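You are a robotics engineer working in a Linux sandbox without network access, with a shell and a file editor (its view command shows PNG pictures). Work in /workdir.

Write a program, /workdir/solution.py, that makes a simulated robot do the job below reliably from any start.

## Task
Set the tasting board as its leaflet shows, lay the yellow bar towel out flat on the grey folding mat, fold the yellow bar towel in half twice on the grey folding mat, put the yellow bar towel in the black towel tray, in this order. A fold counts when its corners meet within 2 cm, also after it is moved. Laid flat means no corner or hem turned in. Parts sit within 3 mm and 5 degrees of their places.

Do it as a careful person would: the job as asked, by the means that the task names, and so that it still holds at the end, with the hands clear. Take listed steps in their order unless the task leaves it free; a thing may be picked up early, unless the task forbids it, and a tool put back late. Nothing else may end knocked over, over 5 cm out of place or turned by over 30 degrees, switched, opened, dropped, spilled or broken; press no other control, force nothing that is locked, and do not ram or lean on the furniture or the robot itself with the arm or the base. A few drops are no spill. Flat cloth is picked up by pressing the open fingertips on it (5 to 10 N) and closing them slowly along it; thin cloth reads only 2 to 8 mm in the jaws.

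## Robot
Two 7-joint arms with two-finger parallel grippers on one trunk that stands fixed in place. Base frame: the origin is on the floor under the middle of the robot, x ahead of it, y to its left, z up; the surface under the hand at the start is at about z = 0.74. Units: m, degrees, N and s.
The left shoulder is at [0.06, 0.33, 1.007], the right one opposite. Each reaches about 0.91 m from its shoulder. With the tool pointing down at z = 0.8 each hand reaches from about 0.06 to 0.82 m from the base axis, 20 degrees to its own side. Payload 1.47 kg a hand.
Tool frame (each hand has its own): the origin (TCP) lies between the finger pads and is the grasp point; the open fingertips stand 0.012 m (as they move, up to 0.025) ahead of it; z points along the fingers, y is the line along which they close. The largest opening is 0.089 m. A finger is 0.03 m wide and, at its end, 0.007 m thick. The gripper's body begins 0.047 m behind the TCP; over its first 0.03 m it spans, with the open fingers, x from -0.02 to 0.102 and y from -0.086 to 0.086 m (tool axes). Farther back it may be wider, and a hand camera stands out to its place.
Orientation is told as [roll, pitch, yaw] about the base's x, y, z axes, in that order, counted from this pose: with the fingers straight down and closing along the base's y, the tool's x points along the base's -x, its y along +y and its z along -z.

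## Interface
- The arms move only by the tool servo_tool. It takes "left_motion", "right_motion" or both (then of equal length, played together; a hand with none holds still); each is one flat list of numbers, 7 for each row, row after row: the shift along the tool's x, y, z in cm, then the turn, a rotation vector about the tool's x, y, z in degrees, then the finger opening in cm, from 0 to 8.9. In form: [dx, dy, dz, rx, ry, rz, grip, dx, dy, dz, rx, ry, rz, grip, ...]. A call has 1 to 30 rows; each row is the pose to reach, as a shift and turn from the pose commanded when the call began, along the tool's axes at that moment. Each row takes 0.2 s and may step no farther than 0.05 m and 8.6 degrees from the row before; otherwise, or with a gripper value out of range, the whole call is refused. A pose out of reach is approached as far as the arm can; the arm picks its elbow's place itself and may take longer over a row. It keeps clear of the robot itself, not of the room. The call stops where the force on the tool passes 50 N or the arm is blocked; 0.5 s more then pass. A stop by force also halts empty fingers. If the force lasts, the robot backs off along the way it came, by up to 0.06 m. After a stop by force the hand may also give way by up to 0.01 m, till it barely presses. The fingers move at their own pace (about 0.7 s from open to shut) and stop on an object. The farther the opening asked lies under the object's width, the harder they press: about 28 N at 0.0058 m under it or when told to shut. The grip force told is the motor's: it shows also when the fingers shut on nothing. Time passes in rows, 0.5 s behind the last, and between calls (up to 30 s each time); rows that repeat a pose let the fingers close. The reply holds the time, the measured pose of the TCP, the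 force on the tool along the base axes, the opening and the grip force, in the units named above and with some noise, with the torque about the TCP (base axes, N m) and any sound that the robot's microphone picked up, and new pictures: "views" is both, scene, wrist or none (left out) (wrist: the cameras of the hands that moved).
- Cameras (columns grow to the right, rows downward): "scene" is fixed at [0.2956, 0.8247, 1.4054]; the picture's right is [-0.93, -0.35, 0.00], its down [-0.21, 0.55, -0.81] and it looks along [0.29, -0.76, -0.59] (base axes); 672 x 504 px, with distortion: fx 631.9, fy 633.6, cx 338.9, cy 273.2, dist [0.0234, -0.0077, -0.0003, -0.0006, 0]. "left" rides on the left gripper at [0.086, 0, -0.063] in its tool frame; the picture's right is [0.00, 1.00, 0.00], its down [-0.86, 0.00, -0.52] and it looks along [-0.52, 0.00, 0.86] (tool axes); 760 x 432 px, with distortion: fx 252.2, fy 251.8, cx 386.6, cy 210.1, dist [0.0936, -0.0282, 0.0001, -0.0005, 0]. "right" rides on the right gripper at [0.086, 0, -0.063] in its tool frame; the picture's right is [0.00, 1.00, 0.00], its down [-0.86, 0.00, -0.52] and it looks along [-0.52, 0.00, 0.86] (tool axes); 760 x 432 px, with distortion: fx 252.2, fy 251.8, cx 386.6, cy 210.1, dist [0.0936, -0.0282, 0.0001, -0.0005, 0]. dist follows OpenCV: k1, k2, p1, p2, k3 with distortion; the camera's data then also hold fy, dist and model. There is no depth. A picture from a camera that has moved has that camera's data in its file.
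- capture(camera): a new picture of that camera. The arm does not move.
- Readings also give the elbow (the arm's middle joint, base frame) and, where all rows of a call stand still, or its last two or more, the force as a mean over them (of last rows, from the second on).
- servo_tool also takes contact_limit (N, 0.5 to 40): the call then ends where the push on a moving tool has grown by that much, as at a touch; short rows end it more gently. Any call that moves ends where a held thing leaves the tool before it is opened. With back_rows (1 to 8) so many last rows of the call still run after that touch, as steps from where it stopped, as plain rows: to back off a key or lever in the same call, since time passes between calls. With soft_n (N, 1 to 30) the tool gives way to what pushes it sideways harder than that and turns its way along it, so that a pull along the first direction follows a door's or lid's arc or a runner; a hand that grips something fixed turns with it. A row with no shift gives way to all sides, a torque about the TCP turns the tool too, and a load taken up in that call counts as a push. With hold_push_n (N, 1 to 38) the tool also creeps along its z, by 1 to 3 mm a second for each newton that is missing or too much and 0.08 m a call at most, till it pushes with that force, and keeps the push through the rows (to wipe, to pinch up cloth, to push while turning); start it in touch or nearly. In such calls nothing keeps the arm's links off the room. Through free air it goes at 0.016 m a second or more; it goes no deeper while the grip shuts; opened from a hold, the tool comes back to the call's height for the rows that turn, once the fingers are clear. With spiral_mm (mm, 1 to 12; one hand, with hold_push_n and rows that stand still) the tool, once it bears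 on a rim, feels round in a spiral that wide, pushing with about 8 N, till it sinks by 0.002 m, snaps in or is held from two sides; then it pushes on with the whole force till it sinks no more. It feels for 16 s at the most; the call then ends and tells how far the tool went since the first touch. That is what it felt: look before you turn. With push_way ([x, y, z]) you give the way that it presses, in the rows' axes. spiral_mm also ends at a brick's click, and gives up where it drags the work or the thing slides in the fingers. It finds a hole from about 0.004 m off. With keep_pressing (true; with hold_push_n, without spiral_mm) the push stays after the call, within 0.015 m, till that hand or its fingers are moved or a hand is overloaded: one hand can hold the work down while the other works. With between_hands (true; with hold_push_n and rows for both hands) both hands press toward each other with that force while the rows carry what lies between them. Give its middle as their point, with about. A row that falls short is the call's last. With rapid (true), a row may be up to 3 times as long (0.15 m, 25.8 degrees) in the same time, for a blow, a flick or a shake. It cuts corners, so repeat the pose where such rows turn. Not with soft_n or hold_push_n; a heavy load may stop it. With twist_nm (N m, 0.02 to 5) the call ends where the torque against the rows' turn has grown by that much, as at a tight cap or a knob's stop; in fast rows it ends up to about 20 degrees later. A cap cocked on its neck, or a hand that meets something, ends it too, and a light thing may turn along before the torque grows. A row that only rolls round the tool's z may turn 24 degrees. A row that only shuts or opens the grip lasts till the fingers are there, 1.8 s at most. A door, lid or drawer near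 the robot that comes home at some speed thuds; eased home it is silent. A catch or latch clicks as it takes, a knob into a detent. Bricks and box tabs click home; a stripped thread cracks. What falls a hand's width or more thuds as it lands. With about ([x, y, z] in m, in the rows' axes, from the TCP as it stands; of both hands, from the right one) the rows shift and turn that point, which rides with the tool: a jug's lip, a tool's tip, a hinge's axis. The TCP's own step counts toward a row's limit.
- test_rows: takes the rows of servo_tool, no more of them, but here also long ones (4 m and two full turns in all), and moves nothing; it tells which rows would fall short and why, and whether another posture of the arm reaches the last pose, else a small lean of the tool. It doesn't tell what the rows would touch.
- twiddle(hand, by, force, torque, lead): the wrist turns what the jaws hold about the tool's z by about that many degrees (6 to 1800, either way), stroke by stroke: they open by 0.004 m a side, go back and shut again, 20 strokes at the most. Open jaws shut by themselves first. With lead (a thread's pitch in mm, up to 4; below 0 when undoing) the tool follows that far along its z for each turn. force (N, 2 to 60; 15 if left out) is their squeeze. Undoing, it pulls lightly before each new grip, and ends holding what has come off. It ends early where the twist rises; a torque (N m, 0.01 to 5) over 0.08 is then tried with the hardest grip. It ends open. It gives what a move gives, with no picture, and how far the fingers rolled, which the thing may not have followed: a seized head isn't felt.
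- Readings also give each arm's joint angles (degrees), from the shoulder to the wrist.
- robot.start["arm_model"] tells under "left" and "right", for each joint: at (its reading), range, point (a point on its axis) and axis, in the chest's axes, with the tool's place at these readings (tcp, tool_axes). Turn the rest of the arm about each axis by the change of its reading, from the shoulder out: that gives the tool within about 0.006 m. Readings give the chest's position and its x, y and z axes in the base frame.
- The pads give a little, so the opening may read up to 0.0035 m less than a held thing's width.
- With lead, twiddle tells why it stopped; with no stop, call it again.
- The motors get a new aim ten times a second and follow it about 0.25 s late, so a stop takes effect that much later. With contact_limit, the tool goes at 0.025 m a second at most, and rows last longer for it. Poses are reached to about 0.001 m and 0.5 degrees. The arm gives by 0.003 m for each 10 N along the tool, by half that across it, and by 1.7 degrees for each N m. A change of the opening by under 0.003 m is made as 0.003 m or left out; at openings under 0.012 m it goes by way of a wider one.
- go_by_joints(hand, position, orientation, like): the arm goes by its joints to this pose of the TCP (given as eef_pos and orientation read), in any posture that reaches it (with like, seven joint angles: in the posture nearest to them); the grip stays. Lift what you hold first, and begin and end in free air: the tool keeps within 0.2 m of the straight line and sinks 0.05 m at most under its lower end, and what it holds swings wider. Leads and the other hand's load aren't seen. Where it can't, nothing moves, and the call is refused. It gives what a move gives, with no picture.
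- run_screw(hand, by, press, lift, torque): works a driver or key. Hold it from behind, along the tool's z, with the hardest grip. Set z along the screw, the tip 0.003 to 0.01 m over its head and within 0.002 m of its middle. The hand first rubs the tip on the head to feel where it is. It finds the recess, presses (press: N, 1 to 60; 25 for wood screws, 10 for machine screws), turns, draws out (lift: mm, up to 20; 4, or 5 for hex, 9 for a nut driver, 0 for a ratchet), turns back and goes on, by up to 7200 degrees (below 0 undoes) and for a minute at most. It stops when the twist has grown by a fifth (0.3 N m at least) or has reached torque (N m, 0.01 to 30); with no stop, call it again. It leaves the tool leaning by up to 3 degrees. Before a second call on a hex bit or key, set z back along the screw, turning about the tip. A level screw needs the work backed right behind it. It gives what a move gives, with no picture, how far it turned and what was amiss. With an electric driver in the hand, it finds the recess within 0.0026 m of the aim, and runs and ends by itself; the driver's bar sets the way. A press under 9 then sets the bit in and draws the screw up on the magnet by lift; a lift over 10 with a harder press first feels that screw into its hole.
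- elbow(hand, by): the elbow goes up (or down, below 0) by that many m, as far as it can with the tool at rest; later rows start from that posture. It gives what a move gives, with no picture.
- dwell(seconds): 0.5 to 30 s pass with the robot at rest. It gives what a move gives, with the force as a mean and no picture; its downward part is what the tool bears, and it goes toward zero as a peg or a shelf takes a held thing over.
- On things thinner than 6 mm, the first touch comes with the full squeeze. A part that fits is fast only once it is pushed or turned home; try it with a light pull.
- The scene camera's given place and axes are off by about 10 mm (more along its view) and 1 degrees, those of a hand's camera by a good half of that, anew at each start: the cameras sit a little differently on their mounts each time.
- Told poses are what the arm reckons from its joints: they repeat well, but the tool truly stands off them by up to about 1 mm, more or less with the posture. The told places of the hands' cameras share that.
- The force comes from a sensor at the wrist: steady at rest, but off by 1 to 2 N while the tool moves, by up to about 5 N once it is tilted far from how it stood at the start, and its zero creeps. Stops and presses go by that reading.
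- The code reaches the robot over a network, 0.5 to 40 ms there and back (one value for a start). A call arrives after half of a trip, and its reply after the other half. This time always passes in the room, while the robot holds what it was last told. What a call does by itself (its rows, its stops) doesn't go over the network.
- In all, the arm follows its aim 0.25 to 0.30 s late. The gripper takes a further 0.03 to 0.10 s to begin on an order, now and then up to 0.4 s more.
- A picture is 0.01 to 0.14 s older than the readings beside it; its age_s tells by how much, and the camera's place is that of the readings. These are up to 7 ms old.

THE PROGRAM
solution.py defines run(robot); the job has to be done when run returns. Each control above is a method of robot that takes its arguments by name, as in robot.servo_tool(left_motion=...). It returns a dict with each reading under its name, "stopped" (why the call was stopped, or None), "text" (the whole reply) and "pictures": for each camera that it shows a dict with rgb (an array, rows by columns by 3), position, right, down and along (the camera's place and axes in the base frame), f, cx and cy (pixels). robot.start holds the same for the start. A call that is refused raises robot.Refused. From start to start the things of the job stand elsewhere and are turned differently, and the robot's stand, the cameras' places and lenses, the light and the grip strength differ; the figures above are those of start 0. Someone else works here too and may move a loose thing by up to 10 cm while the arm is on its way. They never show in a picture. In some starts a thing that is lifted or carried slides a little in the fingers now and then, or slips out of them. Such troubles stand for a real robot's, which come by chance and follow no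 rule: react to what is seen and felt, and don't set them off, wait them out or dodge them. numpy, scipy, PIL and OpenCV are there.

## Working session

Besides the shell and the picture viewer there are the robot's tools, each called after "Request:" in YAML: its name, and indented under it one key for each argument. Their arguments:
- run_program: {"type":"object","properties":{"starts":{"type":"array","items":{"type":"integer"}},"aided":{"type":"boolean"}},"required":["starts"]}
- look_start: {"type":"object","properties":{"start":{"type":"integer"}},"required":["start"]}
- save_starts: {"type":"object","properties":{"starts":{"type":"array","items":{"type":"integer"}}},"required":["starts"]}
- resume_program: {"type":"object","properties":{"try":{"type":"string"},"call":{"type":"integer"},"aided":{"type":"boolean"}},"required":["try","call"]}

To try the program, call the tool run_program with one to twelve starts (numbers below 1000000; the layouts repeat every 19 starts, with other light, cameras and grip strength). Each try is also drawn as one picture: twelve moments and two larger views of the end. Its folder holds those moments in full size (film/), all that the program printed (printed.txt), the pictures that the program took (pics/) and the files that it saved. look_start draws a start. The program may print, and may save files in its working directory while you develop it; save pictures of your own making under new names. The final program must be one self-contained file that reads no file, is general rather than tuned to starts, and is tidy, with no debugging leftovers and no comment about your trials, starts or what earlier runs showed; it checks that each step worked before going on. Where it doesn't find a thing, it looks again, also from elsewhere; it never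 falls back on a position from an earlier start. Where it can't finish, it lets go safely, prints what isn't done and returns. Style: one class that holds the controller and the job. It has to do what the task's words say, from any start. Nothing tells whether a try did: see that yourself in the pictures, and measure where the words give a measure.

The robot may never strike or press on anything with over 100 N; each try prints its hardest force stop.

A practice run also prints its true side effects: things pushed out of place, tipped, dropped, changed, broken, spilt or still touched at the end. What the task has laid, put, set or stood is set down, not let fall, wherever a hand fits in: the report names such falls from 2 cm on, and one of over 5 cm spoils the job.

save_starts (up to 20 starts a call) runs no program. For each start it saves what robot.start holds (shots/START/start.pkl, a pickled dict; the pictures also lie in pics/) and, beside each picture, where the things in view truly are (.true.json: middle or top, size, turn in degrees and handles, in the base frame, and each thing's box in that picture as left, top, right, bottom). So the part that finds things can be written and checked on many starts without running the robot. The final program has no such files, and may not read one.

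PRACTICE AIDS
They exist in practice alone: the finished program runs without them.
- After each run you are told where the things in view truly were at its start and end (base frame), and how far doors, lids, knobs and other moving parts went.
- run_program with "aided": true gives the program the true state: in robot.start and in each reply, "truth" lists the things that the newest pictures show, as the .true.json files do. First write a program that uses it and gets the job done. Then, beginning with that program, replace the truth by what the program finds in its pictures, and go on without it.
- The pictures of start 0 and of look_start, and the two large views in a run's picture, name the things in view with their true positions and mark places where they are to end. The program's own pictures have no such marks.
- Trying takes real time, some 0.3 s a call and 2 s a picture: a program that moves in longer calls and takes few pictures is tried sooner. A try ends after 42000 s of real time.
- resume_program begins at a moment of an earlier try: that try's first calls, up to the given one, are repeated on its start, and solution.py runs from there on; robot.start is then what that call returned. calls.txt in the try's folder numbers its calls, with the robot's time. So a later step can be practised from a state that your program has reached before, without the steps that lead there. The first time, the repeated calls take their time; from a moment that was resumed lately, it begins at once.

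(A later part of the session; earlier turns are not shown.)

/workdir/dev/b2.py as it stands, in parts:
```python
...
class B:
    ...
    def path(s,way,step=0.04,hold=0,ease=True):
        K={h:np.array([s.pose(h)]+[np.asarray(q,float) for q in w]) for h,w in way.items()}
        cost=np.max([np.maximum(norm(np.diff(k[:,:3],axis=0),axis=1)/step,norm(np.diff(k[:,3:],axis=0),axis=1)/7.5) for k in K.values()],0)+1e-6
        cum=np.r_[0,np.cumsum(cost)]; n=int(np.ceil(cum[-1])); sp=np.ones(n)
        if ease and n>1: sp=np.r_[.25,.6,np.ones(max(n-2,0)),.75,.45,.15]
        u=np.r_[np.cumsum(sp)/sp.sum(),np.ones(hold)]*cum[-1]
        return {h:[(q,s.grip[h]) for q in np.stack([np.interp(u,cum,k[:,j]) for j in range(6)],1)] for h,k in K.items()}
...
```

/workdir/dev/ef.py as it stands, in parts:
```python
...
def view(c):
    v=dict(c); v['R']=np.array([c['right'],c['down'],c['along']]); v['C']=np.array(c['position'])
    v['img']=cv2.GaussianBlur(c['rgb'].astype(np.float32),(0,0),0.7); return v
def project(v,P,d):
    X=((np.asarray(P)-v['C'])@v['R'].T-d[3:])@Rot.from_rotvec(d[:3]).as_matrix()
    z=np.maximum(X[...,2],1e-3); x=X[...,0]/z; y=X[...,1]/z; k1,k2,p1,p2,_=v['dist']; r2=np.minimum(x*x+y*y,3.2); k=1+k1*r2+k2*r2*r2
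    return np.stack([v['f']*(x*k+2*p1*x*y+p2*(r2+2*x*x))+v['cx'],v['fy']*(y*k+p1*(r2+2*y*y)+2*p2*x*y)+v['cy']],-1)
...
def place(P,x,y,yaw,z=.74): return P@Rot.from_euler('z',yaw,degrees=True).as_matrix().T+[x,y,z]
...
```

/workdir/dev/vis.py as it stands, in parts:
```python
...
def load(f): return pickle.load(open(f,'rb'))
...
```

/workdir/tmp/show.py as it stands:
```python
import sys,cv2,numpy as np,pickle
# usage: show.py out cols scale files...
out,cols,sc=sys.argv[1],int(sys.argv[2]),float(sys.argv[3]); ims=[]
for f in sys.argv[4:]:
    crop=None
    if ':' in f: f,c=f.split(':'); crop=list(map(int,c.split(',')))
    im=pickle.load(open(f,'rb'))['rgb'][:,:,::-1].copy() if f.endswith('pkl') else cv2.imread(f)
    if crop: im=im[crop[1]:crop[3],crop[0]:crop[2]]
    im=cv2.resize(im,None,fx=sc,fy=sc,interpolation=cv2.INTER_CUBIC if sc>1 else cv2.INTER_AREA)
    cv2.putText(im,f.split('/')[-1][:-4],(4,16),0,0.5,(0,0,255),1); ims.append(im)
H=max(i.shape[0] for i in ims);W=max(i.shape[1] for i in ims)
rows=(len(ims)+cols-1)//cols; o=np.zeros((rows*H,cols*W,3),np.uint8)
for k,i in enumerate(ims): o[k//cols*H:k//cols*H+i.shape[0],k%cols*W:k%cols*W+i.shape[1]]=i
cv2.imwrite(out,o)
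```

Request:
run_program:
  starts: [200,201,202,203,204,205,206,207,208]
  aided: true

```text
start 200: the program ran to its end; ended at 59 s after 41 calls; force stops 0; side effects: none; picture: runs/017_start200/film.png
truly, at the start (base frame, m): tasting board middle [0.486, 0.293, 0.752], turned -89.0 degrees; orange tasting cup middle [0.341, 0.262, 0.766], turned 4.0 degrees; orange name sign middle [0.287, 0.498, 0.78], turned -151.0 degrees; green tasting cup middle [0.387, 0.455, 0.766], turned 87.0 degrees; green name sign middle [0.279, 0.342, 0.78], turned -30.0 degrees; purple tasting cup middle [0.381, 0.348, 0.766], turned 175.0 degrees; purple name sign middle [0.312, 0.405, 0.78], turned -96.0 degrees; cocoa shaker middle [0.356, 0.18, 0.769], turned -150.0 degrees; yellow bar towel middle [0.679, -0.006, 0.745], its own corners [[0.632, 0.179, 0.741], [0.7, 0.043, 0.743], [0.699, -0.086, 0.743], [0.629, 0.113, 0.742]], 43% lying open; grey folding mat top [0.42, -0.1, 0.74], turned 90.0 degrees; black towel tray inside top [0.67, 0.355, 0.744], turned 90.0 degrees; black towel tray middle [0.67, 0.355, 0.752], turned -90.0 degrees
truly, at the end (base frame, m): tasting board middle [0.486, 0.293, 0.752], turned -89.0 degrees; orange tasting cup middle [0.341, 0.262, 0.766], turned 4.0 degrees; orange name sign middle [0.287, 0.498, 0.78], turned -151.0 degrees; green tasting cup middle [0.387, 0.455, 0.766], turned 87.0 degrees; green name sign middle [0.279, 0.342, 0.78], turned -30.0 degrees; purple tasting cup middle [0.381, 0.348, 0.766], turned 175.0 degrees; purple name sign middle [0.312, 0.405, 0.78], turned -96.0 degrees; cocoa shaker middle [0.356, 0.18, 0.769], turned -150.0 degrees; yellow bar towel middle [0.679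, -0.006, 0.745], its own corners [[0.632, 0.179, 0.741], [0.7, 0.043, 0.743], [0.699, -0.086, 0.743], [0.629, 0.113, 0.742]], 43% lying open; grey folding mat top [0.42, -0.1, 0.74], turned 90.0 degrees; black towel tray inside top [0.67, 0.355, 0.744], turned 90.0 degrees; orange t-shirt middle [0.41, -0.505, 0.749], its own corners (two of the hem, then the upper outer ends) [[0.438, -0.49, 0.748], [0.516, -0.411, 0.755], [0.49, -0.73, 0.741], [0.511, -0.438, 0.748]], the middle of its top edge [0.534, -0.475, 0.742], 46% lying open; black towel tray middle [0.67, 0.355, 0.752], turned -90.0 degrees

start 201: the program ran to its end; ended at 55 s after 40 calls; force stops 0; side effects: none; picture: runs/017_start201/film.png
truly, at the start (base frame, m): tasting board middle [0.471, 0.188, 0.752], turned 88.0 degrees; orange tasting cup middle [0.364, 0.15, 0.766], turned 101.0 degrees; orange name sign middle [0.449, 0.388, 0.78], turned -35.0 degrees; green tasting cup middle [0.309, 0.344, 0.766], turned -4.0 degrees; green name sign middle [0.372, 0.064, 0.78], turned 63.0 degrees; purple tasting cup middle [0.343, 0.27, 0.766], turned 88.0 degrees; purple name sign middle [0.296, 0.179, 0.78], turned 118.0 degrees; cocoa shaker middle [0.313, 0.058, 0.769], turned -15.0 degrees; yellow bar towel middle [0.706, -0.099, 0.744], its own corners [[0.659, 0.087, 0.741], [0.73, -0.049, 0.743], [0.726, -0.18, 0.743], [0.657, 0.02, 0.742]], 44% lying open; grey folding mat top [0.42, -0.2, 0.74], turned 90.0 degrees; black towel tray inside top [0.67, 0.255, 0.744], turned 90.0 degrees; black towel tray middle [0.67, 0.255, 0.752], turned -90.0 degrees
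truly, at the end (base frame, m): tasting board middle [0.471, 0.188, 0.752], turned 88.0 degrees; orange tasting cup middle [0.364, 0.15, 0.766], turned 101.0 degrees; orange name sign middle [0.449, 0.388, 0.78], turned -35.0 degrees; green tasting cup middle [0.309, 0.344, 0.766], turned -4.0 degrees; green name sign middle [0.372, 0.064, 0.78], turned 63.0 degrees; purple tasting cup middle [0.343, 0.27, 0.766], turned 88.0 degrees; purple name sign middle [0.296, 0.179, 0.78], turned 118.0 degrees; cocoa shaker middle [0.313, 0.058, 0.769], turned -15.0 degrees; yellow bar towel middle [0.706, -0.099, 0.744], its own corners [[0.659, 0.087, 0.741], [0.73, -0.049, 0.743], [0.726, -0.18, 0.743], [0.657, 0.02, 0.742]], 44% lying open; grey folding mat top [0.42, -0.2, 0.74], turned 90.0 degrees; black towel tray inside top [0.67, 0.255, 0.744], turned 90.0 degrees; orange t-shirt middle [0.41, -0.605, 0.749], its own corners (two of the hem, then the upper outer ends) [[0.438, -0.589, 0.748], [0.516, -0.511, 0.755], [0.49, -0.829, 0.741], [0.511, -0.538, 0.748]], the middle of its top edge [0.534, -0.574, 0.742], 46% lying open; black towel tray middle [0.67, 0.255, 0.752], turned -90.0 degrees

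start 202: the program ran to its end; ended at 60 s after 41 calls; force stops 0; side effects: none; picture: runs/017_start202/film.png
truly, at the start (base frame, m): tasting board middle [0.417, 0.298, 0.752], turned -92.0 degrees; orange tasting cup middle [0.38, 0.106, 0.766], turned 64.0 degrees; orange name sign middle [0.211, 0.338, 0.78], turned 77.0 degrees; green tasting cup middle [0.287, 0.378, 0.766], turned 44.0 degrees; green name sign middle [0.229, 0.112, 0.78], turned 90.0 degrees; purple tasting cup middle [0.227, 0.197, 0.766], turned 23.0 degrees; purple name sign middle [0.309, 0.3, 0.78], turned -16.0 degrees; cocoa shaker middle [0.291, 0.116, 0.769], turned -162.0 degrees; yellow bar towel middle [0.608, -0.061, 0.744], its own corners [[0.593, 0.13, 0.741], [0.637, -0.019, 0.743], [0.611, -0.149, 0.744], [0.579, 0.064, 0.742]], 44% lying open; grey folding mat top [0.37, -0.15, 0.74], turned 90.0 degrees; black towel tray inside top [0.62, 0.305, 0.744], turned 90.0 degrees; black towel tray middle [0.62, 0.305, 0.752], turned -90.0 degrees
truly, at the end (base frame, m): tasting board middle [0.417, 0.298, 0.752], turned -92.0 degrees; orange tasting cup middle [0.38, 0.106, 0.766], turned 64.0 degrees; orange name sign middle [0.211, 0.338, 0.78], turned 77.0 degrees; green tasting cup middle [0.287, 0.378, 0.766], turned 44.0 degrees; green name sign middle [0.229, 0.112, 0.78], turned 90.0 degrees; purple tasting cup middle [0.227, 0.197, 0.766], turned 23.0 degrees; purple name sign middle [0.309, 0.3, 0.78], turned -16.0 degrees; cocoa shaker middle [0.291, 0.116, 0.769], turned -162.0 degrees; yellow bar towel middle [0.608, -0.061, 0.744], its own corners [[0.593, 0.13, 0.741], [0.637, -0.019, 0.743], [0.611, -0.149, 0.744],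 [0.579, 0.064, 0.742]], 44% lying open; grey folding mat top [0.37, -0.15, 0.74], turned 90.0 degrees; orange t-shirt middle [0.36, -0.555, 0.749], its own corners (two of the hem, then the upper outer ends) [[0.388, -0.539, 0.748], [0.466, -0.461, 0.755], [0.44, -0.779, 0.741], [0.461, -0.488, 0.748]], the middle of its top edge [0.484, -0.524, 0.742], 46% lying open; black towel tray middle [0.62, 0.305, 0.752], turned -90.0 degrees

start 203: the program ran to its end; ended at 51 s after 40 calls; force stops 0; side effects: none; picture: runs/017_start203/film.png
truly, at the start (base frame, m): tasting board middle [0.476, 0.223, 0.752], turned -80.0 degrees; orange tasting cup middle [0.277, 0.144, 0.766], turned -23.0 degrees; orange name sign middle [0.293, 0.399, 0.78], turned -146.0 degrees; green tasting cup middle [0.369, 0.413, 0.766], turned 51.0 degrees; green name sign middle [0.306, 0.223, 0.78], turned 56.0 degrees; purple tasting cup middle [0.354, 0.3, 0.766], turned 95.0 degrees; purple name sign middle [0.352, 0.132, 0.78], turned -29.0 degrees; cocoa shaker middle [0.522, 0.398, 0.769], turned -54.0 degrees; yellow bar towel middle [0.67, -0.105, 0.744], its own corners [[0.625, 0.082, 0.741], [0.694, -0.058, 0.743], [0.687, -0.191, 0.743], [0.621, 0.015, 0.742]], 44% lying open; grey folding mat top [0.42, -0.15, 0.74], turned 90.0 degrees; black towel tray inside top [0.67, 0.305, 0.744], turned 90.0 degrees; black towel tray middle [0.67, 0.305, 0.752], turned -90.0 degrees
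truly, at the end (base frame, m): tasting board middle [0.476, 0.223, 0.752], turned -80.0 degrees; orange tasting cup middle [0.277, 0.144, 0.766], turned -23.0 degrees; orange name sign middle [0.293, 0.399, 0.78], turned -146.0 degrees; green tasting cup middle [0.369, 0.413, 0.766], turned 51.0 degrees; green name sign middle [0.306, 0.223, 0.78], turned 56.0 degrees; purple tasting cup middle [0.354, 0.3, 0.766], turned 95.0 degrees; purple name sign middle [0.352, 0.132, 0.78], turned -29.0 degrees; cocoa shaker middle [0.522, 0.398, 0.769], turned -54.0 degrees; yellow bar towel middle [0.67, -0.105, 0.744], its own corners [[0.625, 0.082, 0.741], [0.694, -0.058, 0.743], [0.687, -0.191, 0.743], [0.621, 0.015, 0.742]], 44% lying open; grey folding mat top [0.42, -0.15, 0.74], turned 90.0 degrees; black towel tray middle [0.67, 0.305, 0.752], turned -90.0 degrees; orange t-shirt middle [0.41, -0.555, 0.749], its own corners (two of the hem, then the upper outer ends) [[0.438, -0.54, 0.748], [0.516, -0.461, 0.755], [0.49, -0.78, 0.741], [0.511, -0.488, 0.748]], the middle of its top edge [0.534, -0.525, 0.742], 46% lying open; water glass lid middle [0.69, 0.74, 0.747], turned -90.0 degrees; leaflet middle [0.934, 0.25, 0.873], turned -90.0 degrees; long post middle [0.77, 0.746, 0.799], turned 90.0 degrees

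start 204: the program ran to its end; ended at 55 s after 40 calls; force stops 0; side effects: none; picture: runs/017_start204/film.png
truly, at the start (base frame, m): tasting board middle [0.489, 0.162, 0.752], turned -85.0 degrees; orange tasting cup middle [0.283, 0.397, 0.766], turned -84.0 degrees; orange name sign middle [0.321, 0.263, 0.78], turned 1.0 degrees; green tasting cup middle [0.29, 0.081, 0.766], turned 174.0 degrees; green name sign middle [0.362, 0.133, 0.78], turned 158.0 degrees; purple tasting cup middle [0.359, 0.21, 0.766], turned 85.0 degrees; purple name sign middle [0.273, 0.32, 0.78], turned -104.0 degrees; cocoa shaker middle [0.353, 0.076, 0.769], turned -56.0 degrees; yellow bar towel middle [0.676, -0.088, 0.744], its own corners [[0.638, 0.101, 0.741], [0.703, -0.044, 0.743], [0.692, -0.173, 0.743], [0.632, 0.033, 0.742]], 44% lying open; grey folding mat top [0.42, -0.2, 0.74], turned 90.0 degrees; black towel tray inside top [0.67, 0.255, 0.744], turned 90.0 degrees; black towel tray middle [0.67, 0.255, 0.752], turned -90.0 degrees; leaflet middle [0.935, 0.198, 0.873], turned -91.0 degrees
truly, at the end (base frame, m): tasting board middle [0.489, 0.162, 0.752], turned -85.0 degrees; orange tasting cup middle [0.283, 0.397, 0.766], turned -84.0 degrees; orange name sign middle [0.321, 0.263, 0.78], turned 1.0 degrees; green tasting cup middle [0.29, 0.081, 0.766], turned 174.0 degrees; green name sign middle [0.362, 0.133, 0.78], turned 158.0 degrees; purple tasting cup middle [0.359, 0.21, 0.766], turned 85.0 degrees; purple name sign middle [0.273, 0.32, 0.78], turned -104.0 degrees; cocoa shaker middle [0.353, 0.076, 0.769], turned -56.0 degrees; yellow bar towel middle [0.676, -0.088, 0.744], its own corners [[0.638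, 0.101, 0.741], [0.703, -0.044, 0.743], [0.692, -0.173, 0.743], [0.632, 0.033, 0.742]], 44% lying open; grey folding mat top [0.42, -0.2, 0.74], turned 90.0 degrees; black towel tray middle [0.67, 0.255, 0.752], turned -90.0 degrees; orange t-shirt middle [0.41, -0.605, 0.749], its own corners (two of the hem, then the upper outer ends) [[0.438, -0.589, 0.748], [0.516, -0.511, 0.755], [0.49, -0.829, 0.741], [0.511, -0.538, 0.748]], the middle of its top edge [0.534, -0.574, 0.742], 46% lying open

start 205: the program ran to its end; ended at 56 s after 40 calls; force stops 0; side effects: none; picture: runs/017_start205/film.png
truly, at the start (base frame, m): tasting board middle [0.427, 0.114, 0.752], turned 83.0 degrees; orange tasting cup middle [0.428, 0.308, 0.766], turned -7.0 degrees; orange name sign middle [0.234, 0.349, 0.78], turned -15.0 degrees; green tasting cup middle [0.41, 0.382, 0.766], turned -86.0 degrees; green name sign middle [0.223, 0.194, 0.78], turned -130.0 degrees; purple tasting cup middle [0.265, 0.286, 0.766], turned 77.0 degrees; purple name sign middle [0.267, 0.117, 0.78], turned 54.0 degrees; cocoa shaker middle [0.35, 0.406, 0.769], turned -18.0 degrees; yellow bar towel middle [0.656, -0.049, 0.744], its own corners [[0.609, 0.137, 0.741], [0.68, 0.001, 0.743], [0.676, -0.13, 0.743], [0.607, 0.07, 0.742]], 44% lying open; grey folding mat top [0.37, -0.15, 0.74], turned 90.0 degrees; black towel tray inside top [0.62, 0.305, 0.744], turned 90.0 degrees; black towel tray middle [0.62, 0.305, 0.752], turned -90.0 degrees
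truly, at the end (base frame, m): tasting board middle [0.427, 0.114, 0.752], turned 83.0 degrees; orange tasting cup middle [0.428, 0.308, 0.766], turned -7.0 degrees; orange name sign middle [0.234, 0.349, 0.78], turned -15.0 degrees; green tasting cup middle [0.41, 0.382, 0.766], turned -86.0 degrees; green name sign middle [0.223, 0.194, 0.78], turned -130.0 degrees; purple tasting cup middle [0.265, 0.286, 0.766], turned 77.0 degrees; purple name sign middle [0.267, 0.117, 0.78], turned 54.0 degrees; cocoa shaker middle [0.35, 0.406, 0.769], turned -18.0 degrees; yellow bar towel middle [0.656, -0.049, 0.744], its own corners [[0.609, 0.137, 0.741], [0.68, 0.001, 0.743], [0.676, -0.13, 0.743], [0.607, 0.07, 0.742]], 44% lying open; grey folding mat top [0.37, -0.15, 0.74], turned 90.0 degrees; black towel tray inside top [0.62, 0.305, 0.744], turned 90.0 degrees; black towel tray middle [0.62, 0.305, 0.752], turned -90.0 degrees; orange t-shirt middle [0.36, -0.555, 0.749], its own corners (two of the hem, then the upper outer ends) [[0.388, -0.539, 0.748], [0.466, -0.461, 0.755], [0.44, -0.779, 0.741], [0.461, -0.488, 0.748]], the middle of its top edge [0.484, -0.524, 0.742], 46% lying open

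start 206: the program ran to its end; ended at 56 s after 40 calls; force stops 0; side effects: none; picture: runs/017_start206/film.png
truly, at the start (base frame, m): tasting board middle [0.489, 0.273, 0.752], turned 92.0 degrees; orange tasting cup middle [0.264, 0.115, 0.766], turned -138.0 degrees; orange name sign middle [0.507, 0.086, 0.78], turned 172.0 degrees; green tasting cup middle [0.373, 0.264, 0.766], turned 33.0 degrees; green name sign middle [0.357, 0.387, 0.78], turned -99.0 degrees; purple tasting cup middle [0.281, 0.226, 0.766], turned -60.0 degrees; purple name sign middle [0.292, 0.314, 0.78], turned -128.0 degrees; cocoa shaker middle [0.372, 0.192, 0.769], turned 0.0 degrees; yellow bar towel middle [0.667, -0.129, 0.744], its own corners [[0.613, 0.055, 0.741], [0.685, -0.08, 0.743], [0.687, -0.212, 0.743], [0.612, -0.012, 0.742]], 44% lying open; grey folding mat top [0.42, -0.2, 0.74], turned 90.0 degrees; black towel tray inside top [0.67, 0.255, 0.744], turned 90.0 degrees; black towel tray middle [0.67, 0.255, 0.752], turned -90.0 degrees
truly, at the end (base frame, m): tasting board middle [0.489, 0.273, 0.752], turned 92.0 degrees; orange tasting cup middle [0.264, 0.115, 0.766], turned -138.0 degrees; orange name sign middle [0.507, 0.086, 0.78], turned 172.0 degrees; green tasting cup middle [0.373, 0.264, 0.766], turned 33.0 degrees; green name sign middle [0.357, 0.387, 0.78], turned -99.0 degrees; purple tasting cup middle [0.281, 0.226, 0.766], turned -60.0 degrees; purple name sign middle [0.292, 0.314, 0.78], turned -128.0 degrees; cocoa shaker middle [0.372, 0.192, 0.769], turned 0.0 degrees; yellow bar towel middle [0.667, -0.129, 0.744], its own corners [[0.613, 0.055, 0.741], [0.685, -0.08, 0.743], [0.687, -0.212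, 0.743], [0.612, -0.012, 0.742]], 44% lying open; grey folding mat top [0.42, -0.2, 0.74], turned 90.0 degrees; black towel tray middle [0.67, 0.255, 0.752], turned -90.0 degrees; orange t-shirt middle [0.41, -0.605, 0.749], its own corners (two of the hem, then the upper outer ends) [[0.438, -0.589, 0.748], [0.516, -0.511, 0.755], [0.49, -0.829, 0.741], [0.511, -0.538, 0.748]], the middle of its top edge [0.534, -0.574, 0.742], 46% lying open

start 207: the program ran to its end; ended at 51 s after 40 calls; force stops 0; side effects: none; picture: runs/017_start207/film.png
truly, at the start (base frame, m): tasting board middle [0.494, 0.201, 0.752], turned -89.0 degrees; orange tasting cup middle [0.373, 0.084, 0.766], turned 74.0 degrees; orange name sign middle [0.268, 0.414, 0.78], turned 145.0 degrees; green tasting cup middle [0.394, 0.315, 0.766], turned 169.0 degrees; green name sign middle [0.389, 0.175, 0.78], turned 34.0 degrees; purple tasting cup middle [0.263, 0.284, 0.766], turned -74.0 degrees; purple name sign middle [0.354, 0.251, 0.78], turned 23.0 degrees; cocoa shaker middle [0.277, 0.119, 0.769], turned 57.0 degrees; yellow bar towel middle [0.683, -0.092, 0.744], its own corners [[0.646, 0.096, 0.741], [0.71, -0.046, 0.743], [0.698, -0.177, 0.743], [0.64, 0.03, 0.742]], 43% lying open; grey folding mat top [0.42, -0.2, 0.74], turned 90.0 degrees; black towel tray inside top [0.67, 0.255, 0.744], turned 90.0 degrees; black towel tray middle [0.67, 0.255, 0.752], turned -90.0 degrees
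truly, at the end (base frame, m): tasting board middle [0.494, 0.201, 0.752], turned -89.0 degrees; orange tasting cup middle [0.373, 0.084, 0.766], turned 74.0 degrees; orange name sign middle [0.268, 0.414, 0.78], turned 145.0 degrees; green tasting cup middle [0.394, 0.315, 0.766], turned 169.0 degrees; green name sign middle [0.389, 0.175, 0.78], turned 34.0 degrees; purple tasting cup middle [0.263, 0.284, 0.766], turned -74.0 degrees; purple name sign middle [0.354, 0.251, 0.78], turned 23.0 degrees; cocoa shaker middle [0.277, 0.119, 0.769], turned 57.0 degrees; yellow bar towel middle [0.683, -0.092, 0.744], its own corners [[0.646, 0.096, 0.741], [0.71, -0.046, 0.743], [0.698, -0.177, 0.743], [0.64, 0.03, 0.742]], 43% lying open; grey folding mat top [0.42, -0.2, 0.74], turned 90.0 degrees; black towel tray inside top [0.67, 0.255, 0.744], turned 90.0 degrees; orange t-shirt middle [0.41, -0.605, 0.749], its own corners (two of the hem, then the upper outer ends) [[0.438, -0.59, 0.748], [0.516, -0.511, 0.755], [0.49, -0.83, 0.741], [0.511, -0.538, 0.748]], the middle of its top edge [0.534, -0.575, 0.742], 46% lying open; black towel tray middle [0.67, 0.255, 0.752], turned -90.0 degrees

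start 208: the program ran to its end; ended at 55 s after 40 calls; force stops 0; side effects: none; picture: runs/017_start208/film.png
truly, at the start (base frame, m): tasting board middle [0.48, 0.327, 0.752], turned -89.0 degrees; orange tasting cup middle [0.321, 0.278, 0.766], turned 113.0 degrees; orange name sign middle [0.318, 0.172, 0.78], turned 100.0 degrees; green tasting cup middle [0.348, 0.492, 0.766], turned 31.0 degrees; green name sign middle [0.394, 0.157, 0.78], turned -171.0 degrees; purple tasting cup middle [0.337, 0.372, 0.766], turned 72.0 degrees; purple name sign middle [0.261, 0.387, 0.78], turned -74.0 degrees; cocoa shaker middle [0.266, 0.212, 0.769], turned -77.0 degrees; yellow bar towel middle [0.675, -0.029, 0.744], its own corners [[0.636, 0.16, 0.741], [0.7, 0.02, 0.743], [0.691, -0.111, 0.743], [0.63, 0.093, 0.742]], 43% lying open; grey folding mat top [0.42, -0.1, 0.74], turned 90.0 degrees; black towel tray inside top [0.67, 0.355, 0.744], turned 90.0 degrees; black towel tray middle [0.67, 0.355, 0.752], turned -90.0 degrees
truly, at the end (base frame, m): tasting board middle [0.48, 0.327, 0.752], turned -89.0 degrees; orange tasting cup middle [0.321, 0.278, 0.766], turned 113.0 degrees; orange name sign middle [0.318, 0.172, 0.78], turned 100.0 degrees; green tasting cup middle [0.348, 0.492, 0.766], turned 31.0 degrees; green name sign middle [0.394, 0.157, 0.78], turned -171.0 degrees; purple tasting cup middle [0.337, 0.372, 0.766], turned 72.0 degrees; purple name sign middle [0.261, 0.387, 0.78], turned -74.0 degrees; cocoa shaker middle [0.266, 0.212, 0.769], turned -77.0 degrees; yellow bar towel middle [0.675, -0.029, 0.744], its own corners [[0.636, 0.16, 0.741], [0.7, 0.02, 0.743], [0.691, -0.111, 0.743],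 [0.63, 0.093, 0.742]], 43% lying open; grey folding mat top [0.42, -0.1, 0.74], turned 90.0 degrees; black towel tray inside top [0.67, 0.355, 0.744], turned 90.0 degrees; orange t-shirt middle [0.41, -0.505, 0.749], its own corners (two of the hem, then the upper outer ends) [[0.438, -0.489, 0.748], [0.516, -0.411, 0.755], [0.49, -0.729, 0.741], [0.511, -0.438, 0.748]], the middle of its top edge [0.534, -0.474, 0.742], 46% lying open; black towel tray middle [0.67, 0.355, 0.752], turned -90.0 degrees
```

```bash
cd /workdir; grep -h -E "!!|short" runs/017*/log.txt | cut -c1-200 | head -5; cat tmp/leaf.py | head -20; cat > tmp/t4.py <<'EOF'
import sys; sys.path.insert(0,'dev')
from ef import *
ims=[]
for d in sorted(glob.glob('runs/01[67]_*')):
    c=pickle.load(open(glob.glob(d+'/cap_07*')[0],'rb')); T={t['name']:t for t in c['truth']}
    v=view(c); mx,my,_=T['grey folding mat']['top']
    u=project(v,np.array([mx+.44,my+.32,.80]),np.zeros(6)).astype(int)
    im=cv2.copyMakeBorder(c['rgb'][:,:,::-1],200,200,200,200,0)[u[1]+130:u[1]+290,u[0]+120:u[0]+280]
    ims.append(cv2.resize(im,None,fx=1.5,fy=1.5))
ims.append(ims[0]*0)
cv2.imwrite('tmp/a.png',np.vstack([np.hstack(ims[i:i+5]) for i in range(0,20,5)]))
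EOF
python tmp/t4.py
```

```text
orange name sign [0.211 0.338] ['left hand would fall short']
import pickle,cv2,numpy as np,sys
def S(i): return pickle.load(open(f'/workdir/shots/{i}/start.pkl','rb'))
ims=[]
for i,(x0,y0,x1,y1) in [(8,(60,80,330,330)),(12,(20,110,290,360)),(17,(40,60,310,310)),(1,(120,50,350,200))]:
    im=S(i)['pictures']['scene']['rgb'][y0:y1,x0:x1,::-1].copy()
    ims.append(cv2.resize(im,(900,800),interpolation=cv2.INTER_CUBIC))
cv2.imwrite('tmp/a.png',np.vstack([np.hstack(ims[:2]),np.hstack(ims[2:])]))
```

View /workdir/tmp/a.png

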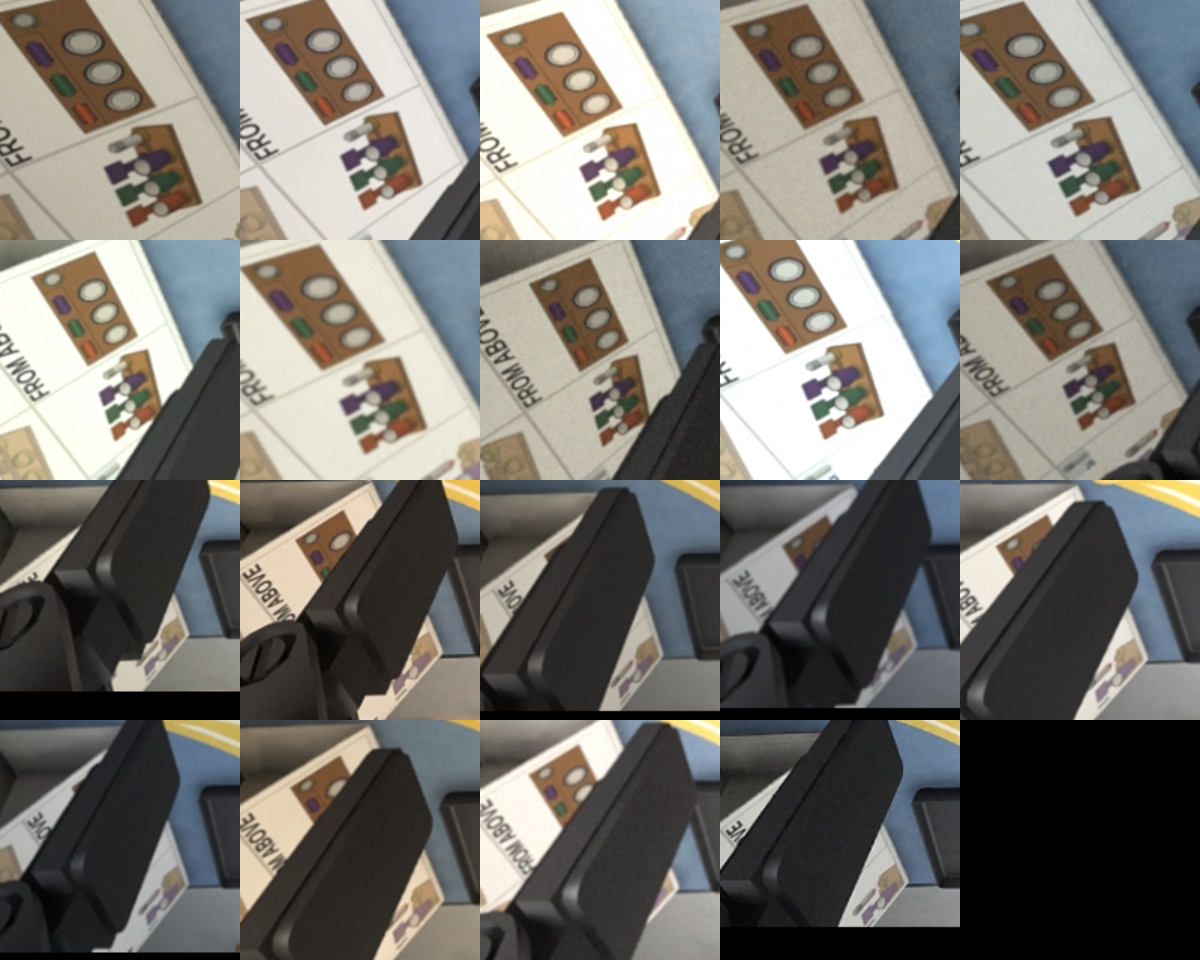

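```bash
cd /workdir; cat > tmp/ds.py <<'EOF'
import sys; sys.path.insert(0,'/workdir/dev')
from ef import *
np.set_printoptions(precision=4,suppress=True,linewidth=200)
DS=sorted(glob.glob('/workdir/runs/01[67]_*'))
def load(d):
    C=[(f.split('/')[-1][7:-4],pickle.load(open(f,'rb'))) for f in sorted(glob.glob(d+'/cap_*'))]; T={}
    for n,c in C: T.update({t['name']:t for t in c['truth']})
    return C,T
EOF
cat > tmp/t4.py <<'EOF'
from ds import *
import collections
H=collections.defaultdict(list)
for d in DS:
    C,T=load(d)
    for n,c in C:
        if n not in('SL','SR'): continue
        v=view(c); hsv=cv2.cvtColor(v['img']/255,cv2.COLOR_RGB2HSV)
        pts={}
        for k in('orange','green','purple'):
            if n=='SL': pts[k]=np.array(T[k+' name sign']['centre'])+[0,0,0]
        b=T['tasting board']; pts['wood']=place(np.array([.105,-.025,.01]),*b['centre'][:2],b['yaw'])
        m=np.array(T['grey folding mat']['top']); pts['mat']=m+[-.03,0,0]; pts['table']=m+[.27,-.22,0]; pts['tray']=m+[.25,.455,0]; pts['shirt']=m+[-.02,-.38,0];pts['towel']=m+[.26,.1,0]; pts['floor']=np.array([.3,.8,0])
        for k,p in pts.items():
            u=project(v,p,np.zeros(6)).astype(int)
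            if 8<u[0]<750 and 8<u[1]<250:
                w=hsv[u[1]-5:u[1]+6,u[0]-5:u[0]+6].reshape(-1,3)
                if k in('orange','green','purple'):
                    h0=dict(orange=18,green=135,purple=275)[k]; w=w[(abs((w[:,0]-h0+180)%360-180)<35)&(w[:,1]>.25)]
                if len(w)>8: H[k].append(np.median(w,0))
for k,a in H.items():
    a=np.array(a); print(k,len(a),*[np.percentile(a[:,j],[0,5,50,95,100]).round(2 if j else 0) for j in range(3)])
EOF
cd tmp; python t4.py; cd ..; python tmp/show.py tmp/a.png 4 1.2 $(for d in runs/016_start19[0235679] runs/017_start20[1-5]; do echo $d/cap_*shaker*:230,70,540,330; done)
```

```text
orange 54 [12. 13. 17. 20. 23.] [0.46 0.51 0.66 0.75 0.82] [0.33 0.37 0.63 0.83 0.99]
green 51 [118. 129. 141. 154. 158.] [0.3  0.31 0.36 0.44 0.47] [0.14 0.21 0.4  0.58 0.71]
purple 57 [261. 263. 277. 285. 293.] [0.32 0.34 0.42 0.48 0.53] [0.18 0.26 0.43 0.65 0.75]
wood 96 [24. 27. 30. 40. 59.] [0.14 0.29 0.41 0.5  0.56] [0.42 0.67 0.86 1.   1.  ]
tray 66 [  9.  14.  87. 314. 333.] [0.01 0.01 0.05 0.15 0.17] [0.11 0.19 0.26 0.35 0.42]
floor 89 [ 19.  27. 185. 214. 280.] [0.01 0.03 0.23 0.44 0.68] [0.31 0.41 0.7  0.95 0.99]
mat 63 [ 15.  33. 171. 218. 248.] [0.01 0.02 0.04 0.13 0.15] [0.29 0.46 0.56 0.68 0.83]
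table 58 [203. 203. 208. 214. 214.] [0.14 0.15 0.24 0.33 0.34] [0.49 0.55 0.7  0.88 0.99]
shirt 17 [22. 22. 27. 40. 42.] [0.3  0.32 0.41 0.59 0.6 ] [0.84 0.86 0.99 1.   1.  ]
towel 62 [40. 43. 48. 60. 60.] [0.11 0.18 0.61 0.73 0.76] [0.74 0.77 0.92 1.   1.  ][ WARN:0@0.007] global loadsave.cpp:275 findDecoder imread_('runs/016_start190/cap_*shaker*'): can't open/read file: check file path/integrity
Traceback (most recent call last):
  File "/workdir/tmp/show.py", line 8, in <module>
    if crop: im=im[crop[1]:crop[3],crop[0]:crop[2]]
                ~~^^^^^^^^^^^^^^^^^^^^^^^^^^^^^^^^^
TypeError: 'NoneType' object is not subscriptable
```

View /workdir/tmp/a.png

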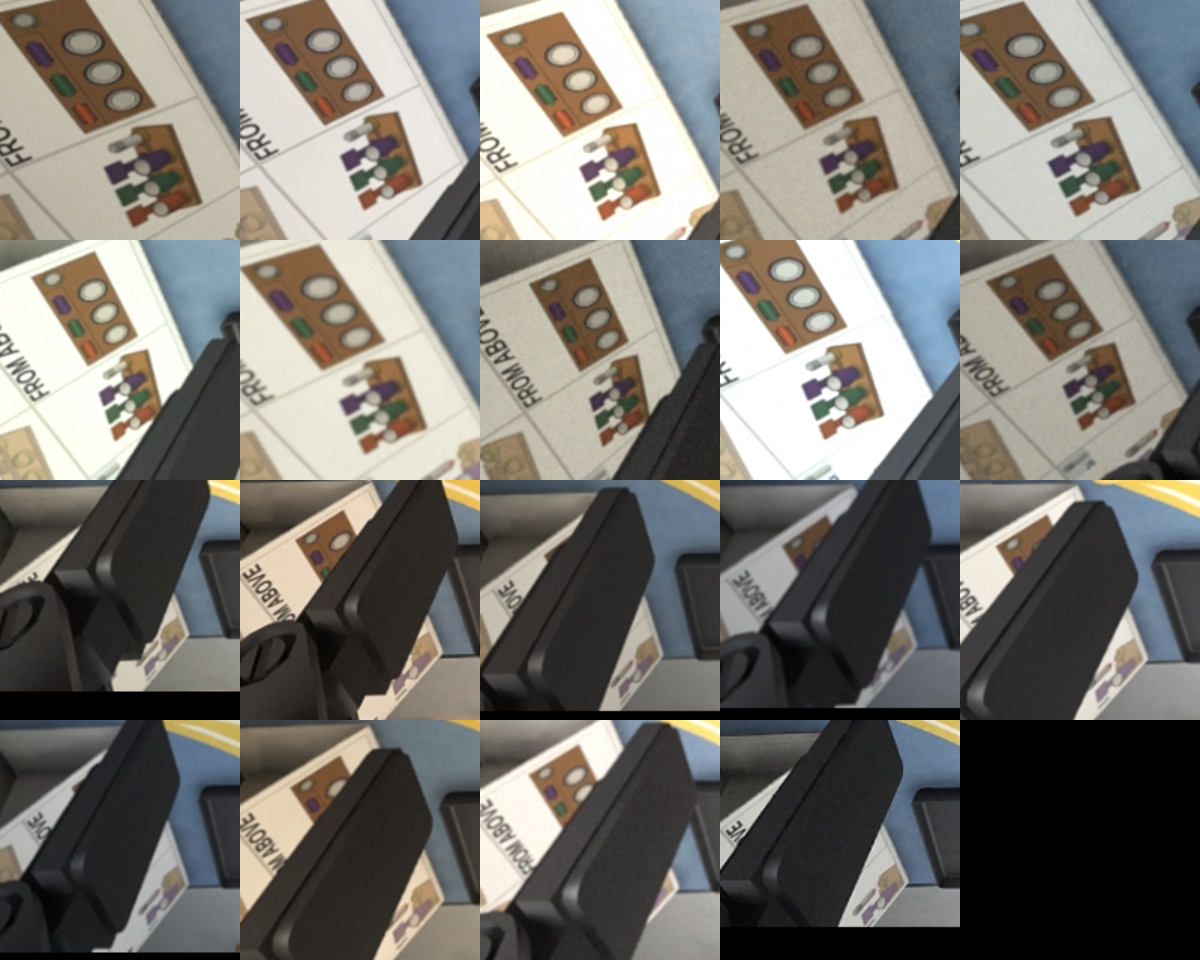

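```bash
cd /workdir; python tmp/show.py tmp/a.png 6 1 $(for d in runs/016_start19[0235679] runs/017_start20[1-5]; do echo $(ls $d/cap_*shaker*):270,90,500,310 $(ls $d/cap_*orange_name*):270,90,500,310 ; done)
```

```text
(no output)
```

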